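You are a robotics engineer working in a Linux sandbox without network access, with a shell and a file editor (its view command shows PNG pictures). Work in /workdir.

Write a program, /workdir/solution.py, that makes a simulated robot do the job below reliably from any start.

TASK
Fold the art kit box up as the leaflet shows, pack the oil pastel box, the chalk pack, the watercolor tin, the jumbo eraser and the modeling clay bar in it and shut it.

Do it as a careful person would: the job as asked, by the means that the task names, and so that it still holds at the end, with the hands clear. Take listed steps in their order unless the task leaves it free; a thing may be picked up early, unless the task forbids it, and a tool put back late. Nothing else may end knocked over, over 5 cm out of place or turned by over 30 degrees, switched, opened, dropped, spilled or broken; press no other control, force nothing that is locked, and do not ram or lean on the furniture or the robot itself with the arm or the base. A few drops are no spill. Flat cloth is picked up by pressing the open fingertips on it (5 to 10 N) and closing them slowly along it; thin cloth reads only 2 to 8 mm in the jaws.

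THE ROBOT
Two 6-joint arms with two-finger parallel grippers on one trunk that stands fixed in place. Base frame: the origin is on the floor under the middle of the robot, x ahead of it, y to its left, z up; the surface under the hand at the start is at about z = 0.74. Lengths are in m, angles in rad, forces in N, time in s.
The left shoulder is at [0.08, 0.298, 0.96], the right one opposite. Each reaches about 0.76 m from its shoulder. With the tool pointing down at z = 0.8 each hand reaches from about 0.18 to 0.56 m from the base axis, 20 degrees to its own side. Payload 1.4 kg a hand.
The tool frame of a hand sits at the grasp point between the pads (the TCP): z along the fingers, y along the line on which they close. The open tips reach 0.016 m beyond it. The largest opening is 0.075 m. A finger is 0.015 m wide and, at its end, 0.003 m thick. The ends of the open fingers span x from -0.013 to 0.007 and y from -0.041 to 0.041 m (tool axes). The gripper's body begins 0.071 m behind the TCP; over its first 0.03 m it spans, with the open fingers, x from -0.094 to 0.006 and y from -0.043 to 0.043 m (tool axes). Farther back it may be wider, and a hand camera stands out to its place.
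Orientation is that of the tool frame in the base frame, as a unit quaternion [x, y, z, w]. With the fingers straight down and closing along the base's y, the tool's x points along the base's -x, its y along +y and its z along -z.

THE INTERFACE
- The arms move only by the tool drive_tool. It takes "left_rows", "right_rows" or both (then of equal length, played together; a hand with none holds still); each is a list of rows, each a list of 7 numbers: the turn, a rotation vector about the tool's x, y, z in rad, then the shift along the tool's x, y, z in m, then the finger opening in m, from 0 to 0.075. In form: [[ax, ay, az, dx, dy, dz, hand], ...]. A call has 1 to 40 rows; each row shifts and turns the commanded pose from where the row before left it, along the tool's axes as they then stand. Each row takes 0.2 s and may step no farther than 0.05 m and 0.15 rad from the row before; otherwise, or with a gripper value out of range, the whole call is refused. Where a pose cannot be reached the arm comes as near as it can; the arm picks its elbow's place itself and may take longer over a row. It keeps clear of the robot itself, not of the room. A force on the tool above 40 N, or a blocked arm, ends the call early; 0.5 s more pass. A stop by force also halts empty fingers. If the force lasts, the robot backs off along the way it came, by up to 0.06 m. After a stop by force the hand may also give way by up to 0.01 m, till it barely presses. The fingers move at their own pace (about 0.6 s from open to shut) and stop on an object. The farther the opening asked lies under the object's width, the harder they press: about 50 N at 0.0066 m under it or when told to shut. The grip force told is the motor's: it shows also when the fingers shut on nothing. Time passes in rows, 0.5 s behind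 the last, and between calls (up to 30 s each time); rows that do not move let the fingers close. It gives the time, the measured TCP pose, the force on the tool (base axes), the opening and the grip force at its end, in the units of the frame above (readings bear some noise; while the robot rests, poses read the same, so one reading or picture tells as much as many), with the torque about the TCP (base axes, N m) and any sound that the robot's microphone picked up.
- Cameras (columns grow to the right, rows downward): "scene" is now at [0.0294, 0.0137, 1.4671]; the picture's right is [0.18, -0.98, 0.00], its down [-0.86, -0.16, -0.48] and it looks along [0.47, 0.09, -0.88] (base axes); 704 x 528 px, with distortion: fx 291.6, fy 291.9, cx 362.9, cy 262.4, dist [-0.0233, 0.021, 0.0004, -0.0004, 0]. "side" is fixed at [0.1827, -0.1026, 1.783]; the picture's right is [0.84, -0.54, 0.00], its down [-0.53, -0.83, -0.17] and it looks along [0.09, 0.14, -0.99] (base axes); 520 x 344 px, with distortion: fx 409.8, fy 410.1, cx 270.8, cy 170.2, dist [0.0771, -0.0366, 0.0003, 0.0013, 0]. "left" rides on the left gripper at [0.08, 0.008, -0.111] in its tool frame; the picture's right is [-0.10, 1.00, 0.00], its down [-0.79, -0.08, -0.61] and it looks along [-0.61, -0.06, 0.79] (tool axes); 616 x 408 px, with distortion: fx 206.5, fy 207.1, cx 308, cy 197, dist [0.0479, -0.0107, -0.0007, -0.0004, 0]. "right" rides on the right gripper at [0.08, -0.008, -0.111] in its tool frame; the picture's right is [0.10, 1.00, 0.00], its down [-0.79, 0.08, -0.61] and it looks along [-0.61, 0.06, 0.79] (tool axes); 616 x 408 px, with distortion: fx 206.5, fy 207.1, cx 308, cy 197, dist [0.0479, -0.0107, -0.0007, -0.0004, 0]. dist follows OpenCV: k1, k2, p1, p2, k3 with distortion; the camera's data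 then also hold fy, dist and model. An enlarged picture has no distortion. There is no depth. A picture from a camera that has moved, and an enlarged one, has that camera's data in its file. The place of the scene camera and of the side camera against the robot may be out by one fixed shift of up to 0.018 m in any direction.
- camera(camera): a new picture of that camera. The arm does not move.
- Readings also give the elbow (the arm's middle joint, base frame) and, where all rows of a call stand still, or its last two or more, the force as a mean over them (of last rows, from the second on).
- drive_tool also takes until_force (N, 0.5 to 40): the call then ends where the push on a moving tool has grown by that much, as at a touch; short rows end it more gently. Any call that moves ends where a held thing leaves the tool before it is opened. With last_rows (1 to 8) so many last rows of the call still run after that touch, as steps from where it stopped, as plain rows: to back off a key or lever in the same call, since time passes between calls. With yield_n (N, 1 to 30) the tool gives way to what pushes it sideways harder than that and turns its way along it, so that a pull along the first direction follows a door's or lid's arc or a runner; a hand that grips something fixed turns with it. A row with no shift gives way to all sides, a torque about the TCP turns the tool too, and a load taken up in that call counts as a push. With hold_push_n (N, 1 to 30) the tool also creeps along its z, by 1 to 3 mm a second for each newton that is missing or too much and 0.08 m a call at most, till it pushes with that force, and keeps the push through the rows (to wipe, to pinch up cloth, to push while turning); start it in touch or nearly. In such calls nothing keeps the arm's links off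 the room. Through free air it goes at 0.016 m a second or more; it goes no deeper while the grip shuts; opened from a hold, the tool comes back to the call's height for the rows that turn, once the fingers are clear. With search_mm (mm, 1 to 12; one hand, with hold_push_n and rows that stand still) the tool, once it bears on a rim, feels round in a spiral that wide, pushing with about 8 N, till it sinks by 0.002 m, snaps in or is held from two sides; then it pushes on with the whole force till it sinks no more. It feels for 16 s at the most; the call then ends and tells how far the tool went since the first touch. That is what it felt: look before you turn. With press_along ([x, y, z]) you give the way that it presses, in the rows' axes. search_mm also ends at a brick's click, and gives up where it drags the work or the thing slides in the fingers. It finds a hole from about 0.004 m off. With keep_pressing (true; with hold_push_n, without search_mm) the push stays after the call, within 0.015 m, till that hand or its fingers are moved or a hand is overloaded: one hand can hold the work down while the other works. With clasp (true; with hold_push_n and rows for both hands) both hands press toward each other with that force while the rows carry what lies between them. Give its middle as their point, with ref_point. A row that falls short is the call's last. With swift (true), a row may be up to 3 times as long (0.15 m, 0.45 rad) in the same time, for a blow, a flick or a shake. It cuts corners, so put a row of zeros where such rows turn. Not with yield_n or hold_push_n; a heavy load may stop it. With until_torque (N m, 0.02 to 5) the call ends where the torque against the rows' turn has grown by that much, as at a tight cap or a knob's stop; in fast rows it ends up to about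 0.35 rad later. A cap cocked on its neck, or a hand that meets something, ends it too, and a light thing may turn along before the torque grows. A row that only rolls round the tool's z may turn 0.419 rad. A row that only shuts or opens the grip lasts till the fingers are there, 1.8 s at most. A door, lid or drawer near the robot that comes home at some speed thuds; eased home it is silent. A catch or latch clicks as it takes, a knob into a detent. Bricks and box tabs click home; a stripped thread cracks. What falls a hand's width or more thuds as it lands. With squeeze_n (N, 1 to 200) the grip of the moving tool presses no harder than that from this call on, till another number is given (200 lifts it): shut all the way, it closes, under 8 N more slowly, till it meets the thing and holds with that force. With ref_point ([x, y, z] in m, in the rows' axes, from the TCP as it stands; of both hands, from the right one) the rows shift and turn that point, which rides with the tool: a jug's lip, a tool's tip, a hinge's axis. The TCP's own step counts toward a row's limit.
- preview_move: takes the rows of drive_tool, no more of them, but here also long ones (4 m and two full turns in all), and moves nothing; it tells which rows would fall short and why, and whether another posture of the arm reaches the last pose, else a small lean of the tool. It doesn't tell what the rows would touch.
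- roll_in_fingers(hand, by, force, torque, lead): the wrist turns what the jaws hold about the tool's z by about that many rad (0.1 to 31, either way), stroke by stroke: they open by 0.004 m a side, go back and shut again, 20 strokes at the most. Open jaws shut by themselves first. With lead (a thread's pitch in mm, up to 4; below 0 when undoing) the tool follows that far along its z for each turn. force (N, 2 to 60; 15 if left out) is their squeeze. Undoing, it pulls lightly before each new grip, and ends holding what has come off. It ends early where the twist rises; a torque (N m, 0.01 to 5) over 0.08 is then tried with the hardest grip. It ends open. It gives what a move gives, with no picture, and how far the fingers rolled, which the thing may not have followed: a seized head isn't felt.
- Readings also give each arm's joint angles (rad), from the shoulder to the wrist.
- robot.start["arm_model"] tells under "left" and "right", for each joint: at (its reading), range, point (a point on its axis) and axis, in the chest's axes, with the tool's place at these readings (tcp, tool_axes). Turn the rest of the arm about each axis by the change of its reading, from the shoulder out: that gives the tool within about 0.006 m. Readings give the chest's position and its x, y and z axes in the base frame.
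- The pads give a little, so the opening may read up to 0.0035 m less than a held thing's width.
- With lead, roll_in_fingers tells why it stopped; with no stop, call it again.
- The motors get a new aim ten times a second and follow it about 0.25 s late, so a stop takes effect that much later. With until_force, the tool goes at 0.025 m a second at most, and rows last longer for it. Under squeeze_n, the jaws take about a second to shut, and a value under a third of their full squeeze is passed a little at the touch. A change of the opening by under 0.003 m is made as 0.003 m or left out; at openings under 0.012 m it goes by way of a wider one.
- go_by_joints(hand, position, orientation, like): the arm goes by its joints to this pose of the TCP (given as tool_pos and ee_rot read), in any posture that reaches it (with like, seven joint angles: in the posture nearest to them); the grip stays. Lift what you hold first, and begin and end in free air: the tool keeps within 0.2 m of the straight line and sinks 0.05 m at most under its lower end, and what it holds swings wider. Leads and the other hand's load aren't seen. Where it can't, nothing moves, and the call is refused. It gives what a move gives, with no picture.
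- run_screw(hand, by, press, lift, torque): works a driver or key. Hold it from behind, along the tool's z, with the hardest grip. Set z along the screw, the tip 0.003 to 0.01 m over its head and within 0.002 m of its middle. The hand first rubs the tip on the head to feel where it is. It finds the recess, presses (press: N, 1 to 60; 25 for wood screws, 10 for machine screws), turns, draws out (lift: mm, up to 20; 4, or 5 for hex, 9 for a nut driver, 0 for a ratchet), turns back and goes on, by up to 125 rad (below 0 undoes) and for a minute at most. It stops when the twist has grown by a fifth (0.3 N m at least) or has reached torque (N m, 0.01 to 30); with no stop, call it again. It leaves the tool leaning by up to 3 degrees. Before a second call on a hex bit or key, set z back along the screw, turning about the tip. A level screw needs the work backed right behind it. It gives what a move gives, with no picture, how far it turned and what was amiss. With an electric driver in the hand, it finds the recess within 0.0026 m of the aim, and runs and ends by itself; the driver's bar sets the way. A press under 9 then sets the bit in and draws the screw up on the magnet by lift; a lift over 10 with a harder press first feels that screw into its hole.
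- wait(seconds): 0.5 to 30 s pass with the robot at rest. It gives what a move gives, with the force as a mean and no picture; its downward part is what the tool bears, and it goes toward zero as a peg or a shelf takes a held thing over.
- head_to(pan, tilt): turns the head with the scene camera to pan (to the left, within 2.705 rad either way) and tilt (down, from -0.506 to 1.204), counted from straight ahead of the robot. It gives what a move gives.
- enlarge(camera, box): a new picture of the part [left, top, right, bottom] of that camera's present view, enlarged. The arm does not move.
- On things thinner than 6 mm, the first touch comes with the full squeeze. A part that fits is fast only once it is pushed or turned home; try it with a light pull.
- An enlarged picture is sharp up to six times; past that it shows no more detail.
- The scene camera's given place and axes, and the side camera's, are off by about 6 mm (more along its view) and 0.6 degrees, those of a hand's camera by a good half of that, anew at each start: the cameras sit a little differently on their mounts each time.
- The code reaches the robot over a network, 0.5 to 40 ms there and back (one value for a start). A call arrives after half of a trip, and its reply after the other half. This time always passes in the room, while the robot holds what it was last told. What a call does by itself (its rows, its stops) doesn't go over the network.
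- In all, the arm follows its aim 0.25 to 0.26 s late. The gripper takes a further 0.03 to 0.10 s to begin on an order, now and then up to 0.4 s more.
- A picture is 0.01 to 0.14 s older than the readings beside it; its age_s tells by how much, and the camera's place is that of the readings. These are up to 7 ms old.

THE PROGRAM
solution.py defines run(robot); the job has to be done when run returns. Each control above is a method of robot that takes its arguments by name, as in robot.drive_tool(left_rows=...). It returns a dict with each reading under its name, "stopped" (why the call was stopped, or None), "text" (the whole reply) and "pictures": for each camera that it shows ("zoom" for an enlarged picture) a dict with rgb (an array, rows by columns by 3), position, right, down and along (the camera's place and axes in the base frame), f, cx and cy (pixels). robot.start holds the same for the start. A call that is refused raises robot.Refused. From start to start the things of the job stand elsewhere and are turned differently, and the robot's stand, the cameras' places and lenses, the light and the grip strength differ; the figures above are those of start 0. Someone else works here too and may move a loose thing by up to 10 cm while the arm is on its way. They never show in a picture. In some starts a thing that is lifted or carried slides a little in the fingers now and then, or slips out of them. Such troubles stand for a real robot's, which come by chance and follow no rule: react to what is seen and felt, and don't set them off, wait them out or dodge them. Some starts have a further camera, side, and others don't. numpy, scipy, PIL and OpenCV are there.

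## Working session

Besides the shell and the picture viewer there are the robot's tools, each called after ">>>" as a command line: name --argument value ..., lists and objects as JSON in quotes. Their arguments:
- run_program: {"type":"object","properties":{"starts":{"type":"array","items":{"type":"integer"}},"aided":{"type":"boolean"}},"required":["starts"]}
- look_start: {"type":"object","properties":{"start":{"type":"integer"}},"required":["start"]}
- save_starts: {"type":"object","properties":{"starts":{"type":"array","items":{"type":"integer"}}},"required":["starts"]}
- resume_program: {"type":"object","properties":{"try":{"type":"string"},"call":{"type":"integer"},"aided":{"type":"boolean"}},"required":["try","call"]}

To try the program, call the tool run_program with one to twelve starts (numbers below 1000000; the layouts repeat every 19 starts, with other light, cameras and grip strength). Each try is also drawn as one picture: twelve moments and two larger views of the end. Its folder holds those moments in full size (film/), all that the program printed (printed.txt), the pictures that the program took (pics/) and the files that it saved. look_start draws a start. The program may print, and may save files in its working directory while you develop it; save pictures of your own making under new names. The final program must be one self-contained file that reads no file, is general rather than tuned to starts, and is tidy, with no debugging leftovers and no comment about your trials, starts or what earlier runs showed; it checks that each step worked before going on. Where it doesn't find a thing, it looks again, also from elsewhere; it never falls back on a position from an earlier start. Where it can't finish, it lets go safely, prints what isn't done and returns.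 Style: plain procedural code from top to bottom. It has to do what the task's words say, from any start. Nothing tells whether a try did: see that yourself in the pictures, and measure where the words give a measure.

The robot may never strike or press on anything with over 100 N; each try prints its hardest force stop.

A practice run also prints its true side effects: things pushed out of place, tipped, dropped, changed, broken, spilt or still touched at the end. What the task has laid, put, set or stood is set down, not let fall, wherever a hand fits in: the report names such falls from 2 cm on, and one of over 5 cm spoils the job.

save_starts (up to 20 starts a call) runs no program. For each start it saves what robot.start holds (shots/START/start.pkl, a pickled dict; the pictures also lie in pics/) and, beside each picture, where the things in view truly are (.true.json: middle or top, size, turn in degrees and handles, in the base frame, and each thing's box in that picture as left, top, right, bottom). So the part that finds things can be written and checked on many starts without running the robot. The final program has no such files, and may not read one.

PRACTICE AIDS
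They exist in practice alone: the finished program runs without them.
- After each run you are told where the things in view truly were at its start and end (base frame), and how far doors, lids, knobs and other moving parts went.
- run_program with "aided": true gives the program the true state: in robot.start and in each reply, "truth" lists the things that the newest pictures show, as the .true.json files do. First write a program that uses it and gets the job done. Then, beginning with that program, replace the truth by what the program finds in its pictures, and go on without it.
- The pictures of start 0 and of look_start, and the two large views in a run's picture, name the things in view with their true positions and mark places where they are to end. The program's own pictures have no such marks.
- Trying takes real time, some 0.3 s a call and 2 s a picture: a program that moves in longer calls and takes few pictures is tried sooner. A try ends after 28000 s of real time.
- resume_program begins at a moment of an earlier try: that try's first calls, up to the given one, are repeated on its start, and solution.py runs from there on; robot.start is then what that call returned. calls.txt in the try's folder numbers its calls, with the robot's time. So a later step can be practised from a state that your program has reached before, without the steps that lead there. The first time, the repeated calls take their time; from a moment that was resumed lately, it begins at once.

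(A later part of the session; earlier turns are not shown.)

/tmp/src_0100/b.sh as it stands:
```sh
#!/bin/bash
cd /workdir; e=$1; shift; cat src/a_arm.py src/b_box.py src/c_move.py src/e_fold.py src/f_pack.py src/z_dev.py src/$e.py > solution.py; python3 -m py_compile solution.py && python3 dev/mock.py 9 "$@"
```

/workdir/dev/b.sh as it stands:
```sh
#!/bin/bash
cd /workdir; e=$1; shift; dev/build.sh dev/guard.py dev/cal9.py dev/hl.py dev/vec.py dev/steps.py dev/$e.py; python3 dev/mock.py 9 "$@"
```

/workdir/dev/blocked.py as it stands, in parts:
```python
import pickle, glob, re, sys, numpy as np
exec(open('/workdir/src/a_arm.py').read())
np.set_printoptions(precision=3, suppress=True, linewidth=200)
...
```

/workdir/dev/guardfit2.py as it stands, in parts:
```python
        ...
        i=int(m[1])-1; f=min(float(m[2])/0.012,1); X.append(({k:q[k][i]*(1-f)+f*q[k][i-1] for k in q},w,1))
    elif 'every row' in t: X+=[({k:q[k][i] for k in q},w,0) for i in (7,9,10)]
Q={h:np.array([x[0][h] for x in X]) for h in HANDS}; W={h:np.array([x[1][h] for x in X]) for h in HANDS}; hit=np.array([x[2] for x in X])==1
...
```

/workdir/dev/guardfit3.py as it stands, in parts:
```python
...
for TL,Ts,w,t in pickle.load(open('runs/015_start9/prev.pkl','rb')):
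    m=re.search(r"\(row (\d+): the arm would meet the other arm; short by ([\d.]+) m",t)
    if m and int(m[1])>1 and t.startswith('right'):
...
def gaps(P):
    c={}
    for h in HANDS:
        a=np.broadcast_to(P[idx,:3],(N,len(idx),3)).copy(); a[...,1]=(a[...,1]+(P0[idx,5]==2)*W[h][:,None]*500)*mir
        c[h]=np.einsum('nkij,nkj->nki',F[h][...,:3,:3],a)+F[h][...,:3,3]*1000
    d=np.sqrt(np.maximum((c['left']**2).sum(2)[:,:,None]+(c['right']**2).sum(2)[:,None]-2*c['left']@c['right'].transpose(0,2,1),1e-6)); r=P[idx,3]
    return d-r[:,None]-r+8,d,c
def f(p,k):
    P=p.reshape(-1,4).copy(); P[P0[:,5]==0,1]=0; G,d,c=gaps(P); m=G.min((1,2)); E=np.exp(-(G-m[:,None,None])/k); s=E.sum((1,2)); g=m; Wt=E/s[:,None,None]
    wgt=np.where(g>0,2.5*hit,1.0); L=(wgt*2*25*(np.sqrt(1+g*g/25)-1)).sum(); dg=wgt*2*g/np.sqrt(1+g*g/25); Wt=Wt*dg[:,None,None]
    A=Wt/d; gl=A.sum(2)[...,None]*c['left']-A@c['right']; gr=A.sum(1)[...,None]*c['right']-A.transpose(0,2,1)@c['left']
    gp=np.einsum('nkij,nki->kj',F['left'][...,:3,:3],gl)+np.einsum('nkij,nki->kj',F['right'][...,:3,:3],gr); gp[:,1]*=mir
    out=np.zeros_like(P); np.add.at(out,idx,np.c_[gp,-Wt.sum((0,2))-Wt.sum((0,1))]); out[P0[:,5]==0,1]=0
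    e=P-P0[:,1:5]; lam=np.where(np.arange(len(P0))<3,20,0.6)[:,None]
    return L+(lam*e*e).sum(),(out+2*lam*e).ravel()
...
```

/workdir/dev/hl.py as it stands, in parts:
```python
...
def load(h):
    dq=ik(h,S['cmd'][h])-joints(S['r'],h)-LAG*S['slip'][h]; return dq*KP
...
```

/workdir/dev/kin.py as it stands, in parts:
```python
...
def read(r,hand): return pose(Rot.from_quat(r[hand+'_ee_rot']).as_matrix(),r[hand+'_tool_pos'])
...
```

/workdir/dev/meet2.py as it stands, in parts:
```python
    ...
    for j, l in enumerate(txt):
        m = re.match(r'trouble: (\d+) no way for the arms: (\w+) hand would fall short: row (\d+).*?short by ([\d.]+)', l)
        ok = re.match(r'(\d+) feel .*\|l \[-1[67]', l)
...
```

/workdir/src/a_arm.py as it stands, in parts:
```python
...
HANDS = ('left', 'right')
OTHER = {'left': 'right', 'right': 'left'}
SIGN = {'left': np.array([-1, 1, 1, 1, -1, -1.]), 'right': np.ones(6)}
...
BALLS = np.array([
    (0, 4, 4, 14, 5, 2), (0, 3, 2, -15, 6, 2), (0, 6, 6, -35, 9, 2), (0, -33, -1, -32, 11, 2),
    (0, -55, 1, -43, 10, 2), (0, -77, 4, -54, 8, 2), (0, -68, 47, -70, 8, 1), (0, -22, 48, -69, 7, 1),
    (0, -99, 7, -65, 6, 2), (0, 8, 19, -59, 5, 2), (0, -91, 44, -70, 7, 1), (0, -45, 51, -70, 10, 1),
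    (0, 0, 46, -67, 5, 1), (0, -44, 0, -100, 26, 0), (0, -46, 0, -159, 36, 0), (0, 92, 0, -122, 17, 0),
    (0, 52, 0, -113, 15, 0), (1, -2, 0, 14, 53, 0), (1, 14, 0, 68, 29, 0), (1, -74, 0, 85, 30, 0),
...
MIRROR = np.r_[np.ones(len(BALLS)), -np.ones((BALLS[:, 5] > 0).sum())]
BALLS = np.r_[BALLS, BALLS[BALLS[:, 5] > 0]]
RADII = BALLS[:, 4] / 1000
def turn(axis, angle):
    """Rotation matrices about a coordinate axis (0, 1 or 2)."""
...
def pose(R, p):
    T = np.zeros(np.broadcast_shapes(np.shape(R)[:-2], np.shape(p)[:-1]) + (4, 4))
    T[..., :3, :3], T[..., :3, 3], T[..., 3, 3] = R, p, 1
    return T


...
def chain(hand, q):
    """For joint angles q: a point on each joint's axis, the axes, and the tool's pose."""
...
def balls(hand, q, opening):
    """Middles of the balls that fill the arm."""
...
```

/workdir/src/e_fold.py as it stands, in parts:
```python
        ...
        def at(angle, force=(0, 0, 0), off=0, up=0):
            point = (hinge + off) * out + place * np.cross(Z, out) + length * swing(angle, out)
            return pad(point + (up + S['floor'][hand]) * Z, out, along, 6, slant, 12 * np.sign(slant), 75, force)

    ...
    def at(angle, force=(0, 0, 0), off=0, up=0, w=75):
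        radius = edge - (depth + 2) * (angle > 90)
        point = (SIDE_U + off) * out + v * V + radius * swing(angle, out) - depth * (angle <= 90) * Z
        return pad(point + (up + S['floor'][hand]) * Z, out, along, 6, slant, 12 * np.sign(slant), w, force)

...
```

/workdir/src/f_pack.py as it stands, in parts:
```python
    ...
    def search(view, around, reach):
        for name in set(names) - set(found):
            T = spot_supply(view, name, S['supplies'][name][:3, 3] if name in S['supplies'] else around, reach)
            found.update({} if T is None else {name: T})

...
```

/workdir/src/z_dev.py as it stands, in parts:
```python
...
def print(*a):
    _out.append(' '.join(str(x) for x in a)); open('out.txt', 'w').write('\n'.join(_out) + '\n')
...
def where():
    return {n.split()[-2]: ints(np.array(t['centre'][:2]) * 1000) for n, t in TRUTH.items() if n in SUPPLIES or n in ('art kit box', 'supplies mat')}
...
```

```bash
cd /workdir && cat > dev/guardfit4.py <<'E'
import pickle,glob,re,collections,sys
exec(open('/workdir/src/a_arm.py').read())
np.set_printoptions(precision=1,suppress=True,linewidth=200)
X=[]; cnt=collections.Counter()
for f in glob.glob('/workdir/runs/106_*/guard.pkl'):
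  for q,w,t,h in pickle.load(open(f,'rb')):
    m=re.search(r'\(row (\d+): the arm would meet the other arm; short by ([\d.]+)',t); cnt[(m[1] if m else t[:30])]+=1
    if m and int(m[1])>6 and t.startswith(h) and OTHER[h]+' hand would' not in t:
        i=int(m[1])-1; f=min(float(m[2])/0.01,1); X.append(({k:q[k][i]*(1-f)+f*q[k][i-1] for k in q},w,1,1))
    elif 'every row' in t: X+=[({k:q[k][i] for k in q},w,0,1) for i in (9,11,13)]
print(cnt)
for q,w,t,h in pickle.load(open('/workdir/runs/040_start9/guard.pkl','rb')):
    m=re.search(r'\(row (\d+): the arm would meet the other arm; short by ([\d.]+)',t)
    if m and int(m[1])>4 and t.startswith(h):
        i=int(m[1])-1; f=min(float(m[2])/0.012,1); X.append(({k:q[k][i]*(1-f)+f*q[k][i-1] for k in q},w,1,0))
    elif 'every row' in t: X+=[({k:q[k][i] for k in q},w,0,0) for i in (7,9,10)]
Q={h:np.array([x[0][h] for x in X]) for h in HANDS}; W={h:np.array([x[1][h] for x in X]) for h in HANDS}; hit=np.array([x[2] for x in X])==1; new=np.array([x[3] for x in X])==1
def report(g):
    for n in (True,False): print(n,(hit&(new==n)).sum(),np.percentile(g[hit&(new==n)],[0,2,10,50,90,98,100]),np.percentile(g[~hit&(new==n)],[0,2,10,50]) if (~hit&(new==n)).any() else '')
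n0=(MIRROR>0).sum(); P0=np.r_[BALLS[:n0],[(2,-10,30,10,45,1),(2,-40,25,30,35,1),(1,-70,25,70,22,1),(2,10,25,-10,45,1),(3,0,25,230,45,1)]]
def links(h,q):
    points,_,T=chain(h,q); R1,pitch=turn(2,SIGN[h][0]*q[...,0]),np.cumsum(q[...,1:4],-1)
    return np.stack([T]+[pose(R1@turn(1,pitch[...,k-1]),points[...,k,:]) for k in (3,2,1)],-3)
C={h:balls(h,Q[h],W[h]) for h in HANDS}; d=np.linalg.norm(C['left'][:,:,None]-C['right'][:,None],axis=-1)-RADII-RADII[:,None]+0.008; report(1000*d.min((1,2)))
idx=np.r_[np.arange(len(P0)),np.flatnonzero(P0[:,5]>0)]; mir=np.r_[np.ones(len(P0)),-np.ones(len(idx)-len(P0))]
F={h:links(h,Q[h])[:,P0[idx,0].astype(int)] for h in HANDS}; N=len(hit)
def gaps(P):
    c={}
    for h in HANDS:
        a=np.broadcast_to(P[idx,:3],(N,len(idx),3)).copy(); a[...,1]=(a[...,1]+(P0[idx,5]==2)*W[h][:,None]*500)*mir
        c[h]=np.einsum('nkij,nkj->nki',F[h][...,:3,:3],a)+F[h][...,:3,3]*1000
    d=np.sqrt(np.maximum((c['left']**2).sum(2)[:,:,None]+(c['right']**2).sum(2)[:,None]-2*c['left']@c['right'].transpose(0,2,1),1e-6)); r=P[idx,3]
    return d-r[:,None]-r+8,d,c
def f(p,k):
    P=p.reshape(-1,4).copy(); P[P0[:,5]==0,1]=0; G,d,c=gaps(P); m=G.min((1,2)); E=np.exp(-(G-m[:,None,None])/k); s=E.sum((1,2)); g=m; Wt=E/s[:,None,None]
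    wgt=np.where(g>0,2.5*hit,1.0); L=(wgt*2*25*(np.sqrt(1+g*g/25)-1)).sum(); dg=wgt*2*g/np.sqrt(1+g*g/25); Wt=Wt*dg[:,None,None]
    A=Wt/d; gl=A.sum(2)[...,None]*c['left']-A@c['right']; gr=A.sum(1)[...,None]*c['right']-A.transpose(0,2,1)@c['left']
    gp=np.einsum('nkij,nki->kj',F['left'][...,:3,:3],gl)+np.einsum('nkij,nki->kj',F['right'][...,:3,:3],gr); gp[:,1]*=mir
    out=np.zeros_like(P); np.add.at(out,idx,np.c_[gp,-Wt.sum((0,2))-Wt.sum((0,1))]); out[P0[:,5]==0,1]=0
    e=P-P0[:,1:5]; lam=np.where(P0[:,0]==0,1e3,np.where(P0[:,0]==1,0.5,0.05))[:,None]
    gr=out+2*lam*e; gr[P0[:,0]==0]=0
    return L+(lam*e*e).sum(),gr.ravel()
p=P0[:,1:5].ravel().copy(); m=0*p; v=0*p
for it in range(400):
    L,g=f(p,1.5 if it<250 else 0.5); m=0.9*m+0.1*g; v=0.99*v+0.01*g*g; p-=(0.6 if it<300 else 0.15)*m/np.sqrt(v/(1-0.99**(it+1))+1e-6); p[3::4]=np.maximum(p[3::4],3)
P=p.reshape(-1,4); P[P0[:,5]==0,1]=0; G=gaps(P)[0]; g=G.min((1,2)); report(g)
use=np.bincount(idx[np.array(np.unravel_index(G.reshape(N,-1).argmin(1),G.shape[1:]))[:,hit].ravel()],minlength=len(P0))
for a,b,u in zip(P0,P,use):
    if a[0]: print((int(a[0]),*[int(round(x)) for x in b],int(a[5])),u,end='; ')
E
time python3 dev/guardfit4.py
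```

```text
Counter({'12': 62, '11': 58, '10': 47, '13': 31, '6': 29, 'every row is in reach': 28, '9': 21, '14': 19, '8': 9})
True 246 [-15.1  -9.1  -0.3  10.9  24.2  33.   40.8] [-19.8 -14.1  -1.2  15.7]
False 438 [-16.7 -11.1  -6.9  -1.8   2.3   5.1  20.6] [-19.2  -9.5  -2.8  11.9]
True 246 [-9.  -6.  -3.2 -0.2  2.8  5.8  7.7] [-9.9 -7.3 -0.2 12.2]
False 438 [-16.7 -12.1  -7.2  -1.4   3.2   5.6  17.6] [-19.2  -8.8  -3.   12.2]
(1, 15, 0, 8, 59, 0) 190; (1, 15, 0, 80, 38, 0) 44; (1, -72, 0, 88, 28, 0) 106; (1, -62, 0, 51, 33, 0) 47; (1, -82, 24, 77, 16, 1) 271; (1, -36, 17, 90, 20, 1) 41; (1, -39, 14, 29, 24, 1) 15; (2, -59, 10, 243, 46, 1) 25; (2, -55, 0, 181, 41, 0) 2; (2, -58, 0, 111, 41, 0) 11; (2, -74, 0, 65, 54, 0) 2; (2, -40, 0, 5, 48, 0) 0; (2, -20, 0, 4, 65, 0) 0; (3, -3, 0, 182, 65, 0) 4; (3, 0, 0, 110, 58, 0) 0; (3, 0, 0, 55, 55, 0) 0; (3, 0, 0, 0, 55, 0) 0; (2, -21, 30, 13, 45, 1) 0; (2, -43, 40, 29, 50, 1) 118; (1, -77, 18, 50, 19, 1) 173; (2, 13, 24, -10, 44, 1) 3; (3, -3, 21, 230, 40, 1) 0; 
real	1m51.736s
user	1m32.111s
sys	0m19.447s
```

```bash
cd /workdir; ls; ls src dev; wc -l src/*.py; cat src/b.sh src/final.sh; cat /tmp/sub.py
```

```text
__pycache__
bak
dev
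pics
runs
shots
solution.py
src
start0
dev:
armfit.py
at.py
b.sh
blocked.py
build.sh
bundle.py
cal9.py
dry.py
e1.py
e10.py
e11.py
e12.py
e2.py
e3.py
e4.py
e5.py
e6.py
e7.py
e8.py
e9.py
f1.py
fitcam.py
fp.png
fp.py
guard.npy
guard.py
guardfit.py
guardfit2.py
guardfit3.py
guardfit4.py
hl.py
itemset.py
kin.py
kp.py
kpfit.py
ld.py
lg.py
lib.py
lid.py
lifts.py
lifts2.py
looks.py
looks2.py
meet.py
meet2.py
mock.py
mock2.py
o.sh
oo.sh
peek.sh
scan.py
scan2.py
steps.py
stops.py
t_items.py
t_lift.py
tab.py
top.py
tq.py
vec.py
viz.py
why.py
zooms.sh

src:
a_arm.py
b.sh
b_box.py
c_move.py
d_see.py
e_fold.py
f_pack.py
final.sh
g_main.py
x1.py
x10.py
x11.py
x12.py
x13.py
x14.py
x15.py
x16.py
x2.py
x3.py
x4.py
x5.py
x6.py
x7.py
x8.py
x9.py
z_dev.py
   172 src/a_arm.py
    97 src/b_box.py
   369 src/c_move.py
   381 src/d_see.py
   439 src/e_fold.py
   263 src/f_pack.py
    95 src/g_main.py
     5 src/x1.py
    14 src/x10.py
     3 src/x11.py
    23 src/x12.py
     9 src/x13.py
     8 src/x14.py
     7 src/x15.py
    35 src/x16.py
     5 src/x2.py
    32 src/x3.py
    36 src/x4.py
    12 src/x5.py
     5 src/x6.py
    33 src/x7.py
     2 src/x8.py
    16 src/x9.py
   159 src/z_dev.py
  2220 total
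#!/bin/bash
# b.sh NAME [runs/dir logindex]: build solution.py (dev version), optionally with the state of an earlier run
cd /workdir; cat src/a_arm.py src/b_box.py src/c_move.py src/d_see.py src/e_fold.py src/f_pack.py $(ls src/g_*.py 2>/dev/null) src/z_dev.py src/$1.py > solution.py
if [ -n "$2" ]; then python3 - $2 $3 <<'P'
import sys, pickle, base64, zlib
e = pickle.load(open(sys.argv[1] + '/log.pkl', 'rb'))[int(sys.argv[2])]
s = open('solution.py').read().replace('RESUME = None', 'RESUME = ' + repr(base64.b64encode(zlib.compress(pickle.dumps((e['S'], e['TRUE']))))))
open('solution.py', 'w').write(s)
P
python3 dev/at.py $2 $3; fi
python3 -m pyflakes solution.py 2>/dev/null | grep -v redefinition; python3 -m py_compile solution.py
#!/bin/bash
cd /workdir; cat src/a_arm.py src/b_box.py src/c_move.py src/d_see.py src/e_fold.py src/f_pack.py src/g_main.py > solution.py
python3 -m pyflakes solution.py; python3 -m py_compile solution.py; wc -l solution.py; grep -n "print(\| st(\|ints(" solution.py
def sub(f,a,b,n=1):
    s=open('/workdir/src/'+f).read(); assert s.count(a)>=1,(f,a); s=s.replace(a,b) if n==0 else s.replace(a,b,n); open('/workdir/src/'+f,'w').write(s)
```

```bash
cd /workdir; cat src/a_arm.py src/c_move.py
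```

```text
import re
from contextlib import suppress

import cv2
import numpy as np
from scipy.ndimage import gaussian_filter, map_coordinates, maximum_filter
from scipy.spatial import cKDTree
from scipy.spatial.distance import cdist
from scipy.spatial.transform import Rotation

# ---------------------------------------------------------------- the arms

HANDS = ('left', 'right')
OTHER = {'left': 'right', 'right': 'left'}
SIGN = {'left': np.array([-1, 1, 1, 1, -1, -1.]), 'right': np.ones(6)}
ROOT = {'left': np.array([0.06, 0.3, 0.96]), 'right': np.array([0.06, -0.3, 0.96])}
LOW = np.array([-2.583, -1.536, 0.035, -1.536, 0.035, -2.059])
HIGH = np.array([3.019, 2.059, 3.054, 1.536, 3.107, 2.059])
WRIST_TO_TCP = np.array([0.044, 0, 0.1663])
STIFFNESS = np.array([80, 80, 80, 10, 10.5, 10])            # of the joints' drives, N m / rad
FLEX = np.radians([0.05, 0.05, 0.06, 0.4, 0.4, 0.4])        # give beyond the encoders, rad / N m
SAG = np.radians([0, 0.1, 0.1, 0.5, 0, 0])                  # the same under the arm's own weight
LAG = np.radians([0.32, 0.8, 0.55, 0.45, 0.45, 0.42])       # by which friction holds a joint back
TIP = np.array([0.001, 0, 0.016])                           # end of the shut fingers, tool axes
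TABLE, LEAFLET_WIDTH = 0.74, 0.43
U, V, Z = np.eye(3)

# Balls that fill an arm: link (0 tool, 1 wrist, 2 forearm, 3 upper arm), middle and radius in mm, and
# 1 if there is a mirrored twin, 2 if both ride on the fingers.
BALLS = np.array([
    (0, 4, 4, 14, 5, 2), (0, 3, 2, -15, 6, 2), (0, 6, 6, -35, 9, 2), (0, -33, -1, -32, 11, 2),
    (0, -55, 1, -43, 10, 2), (0, -77, 4, -54, 8, 2), (0, -68, 47, -70, 8, 1), (0, -22, 48, -69, 7, 1),
    (0, -99, 7, -65, 6, 2), (0, 8, 19, -59, 5, 2), (0, -91, 44, -70, 7, 1), (0, -45, 51, -70, 10, 1),
    (0, 0, 46, -67, 5, 1), (0, -44, 0, -100, 26, 0), (0, -46, 0, -159, 36, 0), (0, 92, 0, -122, 17, 0),
    (0, 52, 0, -113, 15, 0), (1, -2, 0, 14, 53, 0), (1, 14, 0, 68, 29, 0), (1, -74, 0, 85, 30, 0),
    (1, -68, 0, 53, 36, 0), (1, -84, 19, 79, 18, 1), (1, -40, 17, 99, 18, 1), (1, -39, 14, 23, 22, 1),
    (2, -68, 18, 228, 35, 1), (2, -58, 0, 180, 40, 0), (2, -60, 0, 120, 37, 0), (2, -58, 0, 60, 40, 0),
    (2, -40, 0, 5, 48, 0), (2, -2, 0, 6, 70, 0), (3, 0, 0, 170, 62, 0), (3, 0, 0, 110, 58, 0),
    (3, 0, 0, 55, 55, 0), (3, 0, 0, 0, 55, 0)], float)
MIRROR = np.r_[np.ones(len(BALLS)), -np.ones((BALLS[:, 5] > 0).sum())]
BALLS = np.r_[BALLS, BALLS[BALLS[:, 5] > 0]]
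RADII = BALLS[:, 4] / 1000


def turn(axis, angle):
    """Rotation matrices about a coordinate axis (0, 1 or 2)."""
    c, s = np.cos(angle), np.sin(angle)
    i, j = (axis + 1) % 3, (axis + 2) % 3
    R = np.zeros(np.shape(angle) + (3, 3))
    R[..., axis, axis] = 1
    R[..., i, i] = R[..., j, j] = c
    R[..., i, j], R[..., j, i] = -s, s
    return R


def pose(R, p):
    T = np.zeros(np.broadcast_shapes(np.shape(R)[:-2], np.shape(p)[:-1]) + (4, 4))
    T[..., :3, :3], T[..., :3, 3], T[..., 3, 3] = R, p, 1
    return T


def carry(T, p):
    """Points p, given in the frame T, in the frame that T is given in."""
    return (T[..., :3, :3] @ np.asarray(p, float)[..., None])[..., 0] + T[..., :3, 3]


def unit(v):
    return np.asarray(v, float) / np.linalg.norm(v, axis=-1, keepdims=True)


def swing(degrees, start, toward=Z):
    """The direction `start`, turned by so many degrees toward another, square to it."""
    a = np.radians(degrees)
    return np.cos(a) * np.asarray(start, float) + np.sin(a) * np.asarray(toward, float)


def heading(degrees):
    return swing(degrees, U, V)


def axes(z, x):
    """Tool axes with the fingers along z and x as near to the given one as can be."""
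    z = unit(z)
    y = unit(np.cross(z, x))
    return np.stack([np.cross(y, z), y, np.broadcast_to(z, y.shape)], -1)


def chain(hand, q):
    """For joint angles q: a point on each joint's axis, the axes, and the tool's pose."""
    a = q * SIGN[hand]
    R1 = turn(2, a[..., 0])
    R2 = R1 @ turn(1, a[..., 1])
    R3 = R2 @ turn(1, a[..., 2])
    R4 = R3 @ turn(1, a[..., 3])
    R5 = R4 @ turn(0, SIGN[hand][4] * (q[..., 4] - np.pi / 2))
    R6 = R5 @ turn(2, a[..., 5])
    shoulder = ROOT[hand] + R1 @ [0.02, 0, 0]
    elbow = shoulder + R2 @ [0, 0, 0.264]
    bend = elbow + R3 @ [-0.06, 0, 0.245]
    wrist = bend + R4 @ [0, 0, 0.074]
    points = np.stack([ROOT[hand] + 0 * wrist, shoulder, elbow, bend, wrist, wrist], -2)
    lines = np.stack([R1[..., 2], R1[..., 1], R1[..., 1], R1[..., 1], R4[..., 0], R5[..., 2]], -2)
    return points, lines * SIGN[hand][:, None], pose(R6, wrist + R6 @ WRIST_TO_TCP)


def tool_at(hand, q):
    return chain(hand, q)[2]


def joints_for(hand, T):
    """Joint angles, elbow up, for tool poses T; the arm is straight where it cannot reach."""
    R = T[..., :3, :3]
    w = T[..., :3, 3] - R @ WRIST_TO_TCP - ROOT[hand]
    yaw = np.arctan2(w[..., 1], w[..., 0])
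    M = turn(2, -yaw) @ R
    pitch = np.arctan2(M[..., 0, 2], M[..., 2, 2]) % (2 * np.pi)
    r = np.hypot(w[..., 0], w[..., 1]) - 0.02 - 0.074 * np.sin(pitch)
    z = w[..., 2] - 0.074 * np.cos(pitch)
    upper, fore = 0.264, np.hypot(0.245, 0.06)
    b = np.arccos(np.clip((r * r + z * z - upper ** 2 - fore ** 2) / (2 * upper * fore), -1, 1))
    q2 = np.arctan2(r, z) - np.arctan2(fore * np.sin(b), upper + fore * np.cos(b))
    q3 = b + np.arctan2(0.06, 0.245)
    q = np.stack([yaw, q2, q3, pitch - q2 - q3, -np.arcsin(np.clip(M[..., 1, 2], -1, 1)),
                  np.arctan2(M[..., 1, 0], M[..., 1, 1])], -1)
    return q * SIGN[hand] + [0, 0, 0, 0, np.pi / 2, 0]


def margin(q):
    """How far (rad) the joints are from their limits and from a straight arm."""
    return np.minimum(np.minimum(q - LOW, HIGH - q).min(-1), (q[..., 2] - 0.39) / 2)


def weight_torques(hand, q):
    points, lines, T = chain(hand, q)
    middles = np.stack([(points[..., k, :] + points[..., k + 1, :]) / 2 for k in (1, 2, 3, 4)]
                       + [carry(T, [-0.044, 0, -0.09])], -2)
    masses = np.array([1.24, 0.85, 0.46, 0.35, 0.65]) * (np.arange(6)[:, None] <= np.arange(1, 6))
    moments = np.cross(middles[..., None, :, :] - points[..., None, :], -9.81 * Z)
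    return np.einsum('jk,...jki,...ji->...j', masses, moments, lines)


def push_torques(hand, q, at, load):
    """Joint torques for a force at the tool point `at` and a moment (six numbers)."""
    points, lines, T = chain(hand, q)
    arms = np.cross(lines, carry(T, at)[..., None, :] - points)
    return (np.concatenate([arms, lines], -1) * load[..., None, :]).sum(-1)


def balls(hand, q, opening):
    """Middles of the balls that fill the arm."""
    points, _, T = chain(hand, q)
    R1, pitch = turn(2, SIGN[hand][0] * q[..., 0]), np.cumsum(q[..., 1:4], -1)
    links = np.stack([T] + [pose(R1 @ turn(1, pitch[..., k - 1]), points[..., k, :]) for k in (3, 2, 1)], -3)
    c = np.broadcast_to(BALLS[:, 1:4] / 1000, q.shape[:-1] + (len(BALLS), 3)).copy()
    c[..., 1] = (c[..., 1] + (BALLS[:, 5] == 2) * np.asarray(opening)[..., None] / 2) * MIRROR
    return carry(links[..., BALLS[:, 0].astype(int), :, :], c)


def trunk_gap(c):
    """Room between an arm's balls and the robot's own stand, and between its hand and its upper arm."""
    dx, dz = c[..., 0] - 0.172, c[..., 2] - 0.872
    stand = np.where((dx > 0) & (dz > 0), np.hypot(dx, dz), np.maximum(dx, dz))
    hand, upper = BALLS[:, 0] < 2, BALLS[:, 0] == 3
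    folded = np.linalg.norm(c[..., hand, None, :] - c[..., None, upper, :], axis=-1).min(-1) - 0.04
    return np.minimum((stand - RADII)[..., ~upper].min(-1), (folded - RADII[hand]).min(-1))


def arm_gap(a, b):
    """Room between each arm posture in a and the other arm's posture b."""
    d = cdist(b, a.reshape(-1, 3)) - RADII[:, None]
    return (d.min(0).reshape(len(a), -1) - RADII).min(1) + 0.008


# ---------------------------------------------------------------- moving
# A stop on a hand's way is a dict: the tool's true pose T, the opening w, and the force f that
# the tool point `at` is to exert there. The soft joints are told so much beyond it as that takes.

class Trouble(Exception):
    """A step did not go as it should."""


class NoPosture(Trouble):
    """The arms cannot get there."""


S = {}      # what is known: the robot, its last readings and commands, the box, the calibration


def stop(point, R, w=0, force=(0, 0, 0), finger=0, other=(0, 0, 0)):
    """The fingertip at a point (box frame); finger: +1 or -1 for the pad of one finger, 0 for the middle.
    `other` is the force that the other finger exerts."""
    at = TIP + finger * w / 2000 * V
    T = pose(R, np.asarray(point, float) / 1000 - R @ at)
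    load = np.array([np.add(force, other), np.cross(-finger * w / 1000 * R[:, 1], other)])
    return dict(T=S['box'] @ T, w=w / 1000, f=(load @ S['box'][:3, :3].T).ravel(), at=at)


def stacked(path):
    return {k: np.array([p[k] for p in path]) for k in ('T', 'w', 'f', 'at')}


def joint_error(hand, q):
    """By how much the joints truly stand beyond their readings."""
    return S['offset'][hand] + S['sag'][hand] * weight_torques(hand, q)


def joints_told(hand, p):
    q = joints_for(hand, p['T'])
    return q - joint_error(hand, q) + push_torques(hand, q, p['at'], p['f']) * (1 / STIFFNESS + FLEX)


def read_pose(hand):
    r = S['reading']
    return pose(Rotation.from_quat(r[hand + '_ee_rot']).as_matrix(), r[hand + '_tool_pos'])


def joints_under_load(hand):
    """The joints' readings, less what they give under the push of the tool."""
    q = joints_for(hand, read_pose(hand))
    return q - FLEX * STIFFNESS * (joints_for(hand, S['told'][hand]) - q - LAG * S['slip'][hand])


def true_pose(hand):
    q = joints_under_load(hand)
    return tool_at(hand, q + joint_error(hand, q))


def in_box(points):
    return carry(np.linalg.inv(S['box']), points) * 1000


def in_room(points):
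    return carry(S['box'], np.asarray(points, float) / 1000)


def fingertip(hand):
    return in_box(carry(true_pose(hand), S['aim'][hand]['at']))


def start_from_reading(hand):
    S['told'][hand] = read_pose(hand)
    S['slip'][hand] = np.zeros(6)
    w = S['aim'][hand]['w'] if hand in S['aim'] else min(S['reading'][hand + '_gripper_width'], 0.075)
    S['aim'][hand] = dict(T=true_pose(hand), w=w, f=np.zeros(6), at=TIP)


def call(name, **arguments):
    try:
        reply = getattr(S['robot'], name)(**arguments)
    except S['robot'].Refused as refusal:
        raise Trouble(f'{name} was refused: {refusal}')
    if 'left_tool_pos' in reply:
        S['reading'] = reply
    return reply


def distance(A, B):
    return np.linalg.norm(A[:3, 3] - B[:3, 3]), Rotation.from_matrix(A[:3, :3].T @ B[:3, :3]).magnitude()


def between(A, B, t):
    spin = Rotation.from_matrix(A[:3, :3].T @ B[:3, :3]).as_rotvec()
    return pose(A[:3, :3] @ Rotation.from_rotvec(t * spin).as_matrix(), A[:3, 3] + t * (B[:3, 3] - A[:3, 3]))


def blend(a, b, t):
    p = {k: a[k] + (b[k] - a[k]) * t for k in ('w', 'f', 'at')}
    p['T'] = between(a['T'], b['T'], t)
    p['T'][:3, 3] += (1 - t) * carry(a['T'], a['at']) + t * carry(b['T'], b['at']) - carry(p['T'], p['at'])
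    return p


def rows_for(poses, openings, start):
    steps = np.linalg.inv(np.array([start] + poses[:-1])) @ np.array(poses)
    spins = Rotation.from_matrix(steps[:, :3, :3]).as_rotvec()
    return np.c_[spins, steps[:, :3, 3], np.clip(openings, 0, 0.075)].tolist()


def play(states, holding, options):
    """Drive through these states (hand -> told pose, aim, friction) in rows of the allowed size."""
    rows, before = [], S['told']
    for state in states:
        splits = int(max(max(np.array(distance(before[h], state[h][0])) / [0.0495, 0.149]) for h in state)) + 1
        rows += [{h: (between(before[h], told, k / splits), aim, slip) for h, (told, aim, slip) in state.items()}
                 for k in range(1, splits + 1)]
        before = {h: state[h][0] for h in state}
    for first in range(0, len(rows), 40):
        part = rows[first:first + 40]
        arguments = {h + '_rows': rows_for([row[h][0] for row in part], [row[h][1]['w'] for row in part],
                                           S['told'][h]) for h in part[0]}
        reply = call('drive_tool', **arguments, **options)
        stopped = reply['stopped']
        S['adrift'] |= bool(stopped) or 'out of reach' in reply['text']
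        done = re.search(r'row (\d+)', stopped or '')
        done = min(int(done[1]), len(part)) if done else len(part)
        for h in part[0]:
            S['told'][h], S['aim'][h], S['slip'][h] = part[done - 1][h]
        if stopped:
            idle = {h: (S['told'][h], S['aim'][h], S['slip'][h]) for h in HANDS}
            for h in HANDS:
                start_from_reading(h)
            if holding or 'left the tool' not in stopped:
                raise Trouble(stopped)
            return play([idle | row for row in rows[first + done:]] or [idle], holding, options)


def go(paths, step=30, rest=0, holding=False, **options):
    """Play the hands' paths (hand -> list of stops) together, so many mm a row at most."""
    aim, slip = ({h: S[k][h] for h in paths} for k in ('aim', 'slip'))
    states = []
    for i in range(max(len(path) for path in paths.values())):
        begin, end = dict(aim), {h: path[min(i, len(path) - 1)] for h, path in paths.items()}
        parts = max(np.ceil(max(np.array([*distance(begin[h]['T'], end[h]['T']),
                                          np.linalg.norm(begin[h]['f'] - end[h]['f'])])
                                / [step / 1000, 0.125, 3])) for h in paths)
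        for t in np.arange(1, max(parts, 1) + 1) / max(parts, 1):
            states.append({})
            for h in paths:
                p = blend(begin[h], end[h], t)
                moved = joints_for(h, p['T']) - joints_for(h, aim[h]['T'])
                aim[h], slip[h] = p, np.clip(slip[h] + moved / 0.002, -1, 1)
                q = joints_told(h, p) + LAG * slip[h]
                if min(margin(q), margin(joints_for(h, p['T']))) < 0.005:
                    raise Trouble(f'the {h} hand cannot reach')
                states[-1][h] = tool_at(h, q), p, slip[h]
    play(states + states[-1:] * rest, holding, options)


def move(hand, *path, **options):
    go({hand: path}, **options)


def rehearse(*parts):
    """Make sure that the arms can play these parts (hand -> stops), one after the other, from where they are."""
    states = [{h: (S['told'][h], S['aim'][h]['w']) for h in HANDS}]
    for paths in parts:
        for i in range(max(len(path) for path in paths.values())):
            stops = {h: path[min(i, len(path) - 1)] for h, path in paths.items()}
            state = states[-1] | {h: (tool_at(h, joints_told(h, p)), p['w']) for h, p in stops.items()}
            states += [state] * any(not np.allclose(state[h][0], states[-1][h][0]) for h in HANDS)
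    states = [states[k] for k in np.linspace(0, len(states) - 1, min(len(states), 40)).astype(int)]
    rows = {h + '_rows': rows_for(*map(list, zip(*[state[h] for state in states])), S['told'][h]) for h in HANDS}
    answer = call('preview_move', **rows)['text']
    if 'fall short' in answer:
        raise Trouble('no way for the arms: ' + answer[:200])


def raised(p, mm, w=None):
    """The same stop, higher and with no push."""
    return dict(p, T=pose(np.eye(3), mm / 1000 * Z) @ p['T'], f=np.zeros(6), w=p['w'] if w is None else w / 1000)


def parked(hand):
    """Out of the scene camera's way, with the hand's camera on the box."""
    s = 1 if hand == 'left' else -1
    R = axes([0.3, -0.22 * s, -0.8], heading(180 - 30 * s))
    return dict(T=pose(R, [0.33, 0.4 * s - 0.1, TABLE + 0.28]), w=0, f=np.zeros(6), at=TIP)


def aloft(hand, p, height):
    """The stop raised to this height at least, as near to that as the joints allow."""
    p = raised(p, 1000 * max(height - carry(p['T'], TIP)[2], 0))
    q = np.clip(joints_for(hand, p['T']), LOW + [0.1, 0.1, 0.5, 0.1, 0.1, 0.05], HIGH - [0.1, 0.1, 0.1, 0.1, 0.1, 0.05])
    return dict(p, T=tool_at(hand, q))


def flight(hand, start, goal, height, count):
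    """Up to a safe height, across by the joints, and down to the goal."""
    up, over = aloft(hand, start, height), aloft(hand, goal, height)
    q = np.linspace(joints_for(hand, up['T']), joints_for(hand, over['T']), count + 1)[1:]
    return [up] + [aloft(hand, dict(over, T=T), height) for T in tool_at(hand, q)] + [goal]


def least_gap(starts, paths):
    """Least room between the arms while they play these paths together."""
    count, c = max(len(path) for path in paths.values()), {}
    for h in HANDS:
        path = [starts[h]] + paths.get(h, [])
        p = stacked(path + path[-1:] * (count + 1 - len(path)))
        q = joints_told(h, p)
        c[h] = balls(h, np.linspace(q[:-1], q[1:], 4)[1:], np.maximum(p['w'][:-1], p['w'][1:]))
    apart = np.linalg.norm(c['left'][..., None, :] - c['right'][..., None, :, :], axis=-1)
    return (apart - RADII - RADII[:, None]).min() + 0.008


def travel(goals):
    """Take hands (hand -> stop) through free air: together if there is room, else one after the other."""
    height = in_room([0, 0, max(120, 45 + max(carry(frame, PANEL_POINTS[name])[:, 2].max()
                                              for name, frame in panel_frames(S['angles']).items()))])[2]
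    orders = [[goals]]
    for h in goals:
        mine, others = {h: goals[h]}, {k: goals[k] for k in goals if k != h}
        orders += [[mine, others], [{h: parked(h)}, others, mine]]
    rated = []
    for order in orders:
        now, legs, gap = dict(S['aim']), [], 1
        for leg in filter(None, order):
            turns = max(np.abs(joints_for(h, now[h]['T']) - joints_for(h, leg[h]['T'])).max() for h in leg)
            legs.append({h: flight(h, now[h], leg[h], height, int(turns / 0.1) + 1) for h in leg})
            gap = min(gap, least_gap(now, legs[-1]))
            now.update(leg)
        rated.append((min(gap, 0.02) - 0.001 * len(legs), legs))
    for paths in max(rated, key=lambda way: way[0])[1]:
        rehearse(paths)
        go(paths, step=45)


def park_by_joints(hand):
    """This also tells the arm anew where it is to be; after a stop, that is only roughly known."""
    q = joints_told(hand, parked(hand))
    T = tool_at(hand, q)
    call('go_by_joints', hand=hand, position=T[:3, 3].tolist(), orientation=Rotation.from_matrix(T[:3, :3]).as_quat().tolist(),
         like=np.insert(q, 2, 0).tolist())
    S['told'][hand], S['aim'][hand] = T, dict(parked(hand), w=S['aim'][hand]['w'])


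def park():
    """Take both hands to their parking places; where the way is barred, straight up and then by the joints."""
    try:
        travel({h: parked(h) for h in HANDS})
    except Trouble:
        S['adrift'] = True
    waiting = list(HANDS) * S['adrift']
    for hand in waiting * 2:
        if hand in waiting:
            with suppress(Trouble):
                here = read_pose(hand)
                if here[2, 3] < TABLE + 0.2:
                    lift = min(TABLE + 0.2 - here[2, 3], 0.15) * here[2, :3]
                    call('drive_tool', **{hand + '_rows': [[0, 0, 0, *lift / 6, S['aim'][hand]['w']]] * 6})
                    start_from_reading(hand)
                park_by_joints(hand)
                waiting.remove(hand)
    if waiting:
        raise Trouble('the hands cannot get clear')
    S['adrift'] = False


def let_go():
    """Take the push off each hand that is down, open it a little and draw it back."""
    for hand in HANDS:
        loose = raised(S['aim'][hand], 0, max(1000 * S['aim'][hand]['w'], S['reading'][hand + '_gripper_width'] * 1000 + 8))
        loose['w'] = min(loose['w'], 0.075)
        if distance(loose['T'], parked(hand)['T'])[0] > 0.03:
            for away in (raised(dict(loose, T=loose['T'] @ pose(np.eye(3), -0.045 * Z)), 10), raised(loose, 30)):
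                with suppress(Trouble):
                    move(hand, loose, loose, away, step=15, squeeze_n=200)
                    break


# ---------------------------------------------------------------- choosing postures

def whim(*shape):
    """Added to the costs of ways and places, so that after a failure another one is tried."""
    return S['failures'] * S['dice'].random(shape)


def leaflet_gap(points):
    """How far these points lie in front of the leaflet, which leans back from its foot, or beside it."""
    x, y, z = np.moveaxis(carry(np.linalg.inv(S['leaflet']), points), -1, 0)
    return np.maximum(0.4 * z - x, np.abs(y) - LEAFLET_WIDTH / 2 - 0.01)


def room_around(c):
    """Room between an arm's balls and the stand or the leaflet."""
    return np.minimum(trunk_gap(c), (leaflet_gap(c) - RADII).min(-1) + 0.01)


def box_cloud(*states, names=PANELS):
    """These panels where they stand off the table, in each set of crease angles, for distance queries."""
    points = [carry(frame, PANEL_POINTS[name]) for angles in states
              for name, frame in panel_frames(angles).items() if name in names]
    points = np.concatenate(points)
    return cKDTree(in_room(np.r_[points[points[:, 2] > 8], [[0, 0, 2000]]]))


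def overreach(hand, q):
    """How far the tool is told to go (q[1:]) beyond where it is (q[0]); by too much, the arm counts as blocked."""
    places = tool_at(hand, q)[..., :3, 3]
    return np.linalg.norm(places[1:] - places[0], axis=-1).max(0)


def holds(hand, spots, force, cloud):
    """Ways to press the shut fingers on one of these spots (u, v, z, cost), the best first."""
    tilts = [-Z] + [swing(t, -Z, heading(a)) for t in (8, 16, 24, 32, 40) for a in range(0, 360, 30)]
    R = np.array([axes(z, heading(a)) for z in tilts for a in range(0, 360, 20)])
    R, spot = np.tile(R, (len(spots), 1, 1)), np.repeat(np.array(spots, float), len(R), 0)
    p = dict(T=S['box'] @ pose(R, spot[:, :3] / 1000 - R @ TIP), f=np.r_[S['box'][:3, :3] @ force, 0, 0, 0], at=TIP)
    q = np.array([joints_for(hand, p['T']), joints_told(hand, p), joints_told(hand, dict(p, f=p['f'] * np.r_[Z, Z]))])
    room, beyond = margin(q).min(0), overreach(hand, q)
    cost = spot[:, 3] + 10 * beyond + 5 * np.maximum(0.25 - room, 0) + whim(len(room)) / 3
    good = np.flatnonzero((room > 0.1) & (beyond < 0.1))
    good = good[np.argsort(cost[good])]
    c = balls(hand, q[:2, good], 0)
    over_table = (c[0, :, :, 2] - RADII)[:, BALLS[:, 3] != 14].min(1) - S['box'][2, 3]
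    off_box = (cloud.query(c[0], distance_upper_bound=0.1)[0] - RADII).min(1)
    free = (np.minimum(room_around(c[0]), trunk_gap(c[1])) > 0.016) & (over_table > 0.015) & (off_box > 0.012)
    return dict(R=R[good[free]], spot=spot[good[free], :3], cost=cost[good[free]], balls=c[:, free])


def reachable(ways):
    """Those of the ways (cost, hand, stops by stage) that the arm can go, the best first, with the arm's balls."""
    rated = []
    for cost, hand, stops in ways:
        p = stacked([p for stage in stops.values() for p in stage])
        q = np.array([joints_for(hand, p['T']), joints_told(hand, p)])
        room = margin(q).min()
        if room > 0.03:
            c = balls(hand, q, p['w'])
            gap = min(room_around(c[0]).min(), trunk_gap(c[1]).min())
            cost += 10 * max(0.15 - room, 0) + 100 * max(0.015 - gap, 0) + 80 * max(overreach(hand, q).max() - 0.095, 0)
            rated += [(cost + whim(), hand, stops, c)] * int(gap > 0.005)
    if not rated:
        raise NoPosture('no posture found')
    return sorted(rated, key=lambda way: way[0])


def choose(ways, spots, force, cloud, in_line):
    """Of these ways the best one, with a hold of the other hand that keeps clear and, if asked, is in line with its push."""
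    best, options = (1e3,), {}
    for cost, hand, stops, c in reachable(ways)[:40]:
        if hand not in options:
            options[hand] = holds(OTHER[hand], spots, force, cloud)
        hold, push = options[hand], stops['push'][-1]
        aside = np.abs((hold['spot'] - in_box(carry(push['T'], push['at']))) @ unit(np.cross(Z, force))) if in_line else 0
        costs = cost + hold['cost'] + (aside / 35) ** 2 + 1e3 * (aside > 36)
        unlike = np.unique(c[1, :, 0].round(3), axis=0, return_index=True)[1]
        for part in np.array_split(np.argsort(costs)[:3000], 6):
            total = costs[part]
            for i, told in grid(sorted(unlike, key=lambda i: i * 0.618 % 1), [0, 1]):
                part, total = part[total < best[0]], total[total < best[0]]
                if len(part):
                    gap = arm_gap(hold['balls'][told, part], c[told, i])
                    total = np.maximum(total, costs[part] + 100 * np.maximum(0.022 - gap, 0) + 1e3 * (gap < 0.01))
            if len(part) and total.min() < best[0]:
                k = part[total.argmin()]
                best = (total.min(), hand, stops, hold['spot'][k], hold['R'][k])
    if len(best) == 1:
        raise NoPosture('no posture found')
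    return best
```

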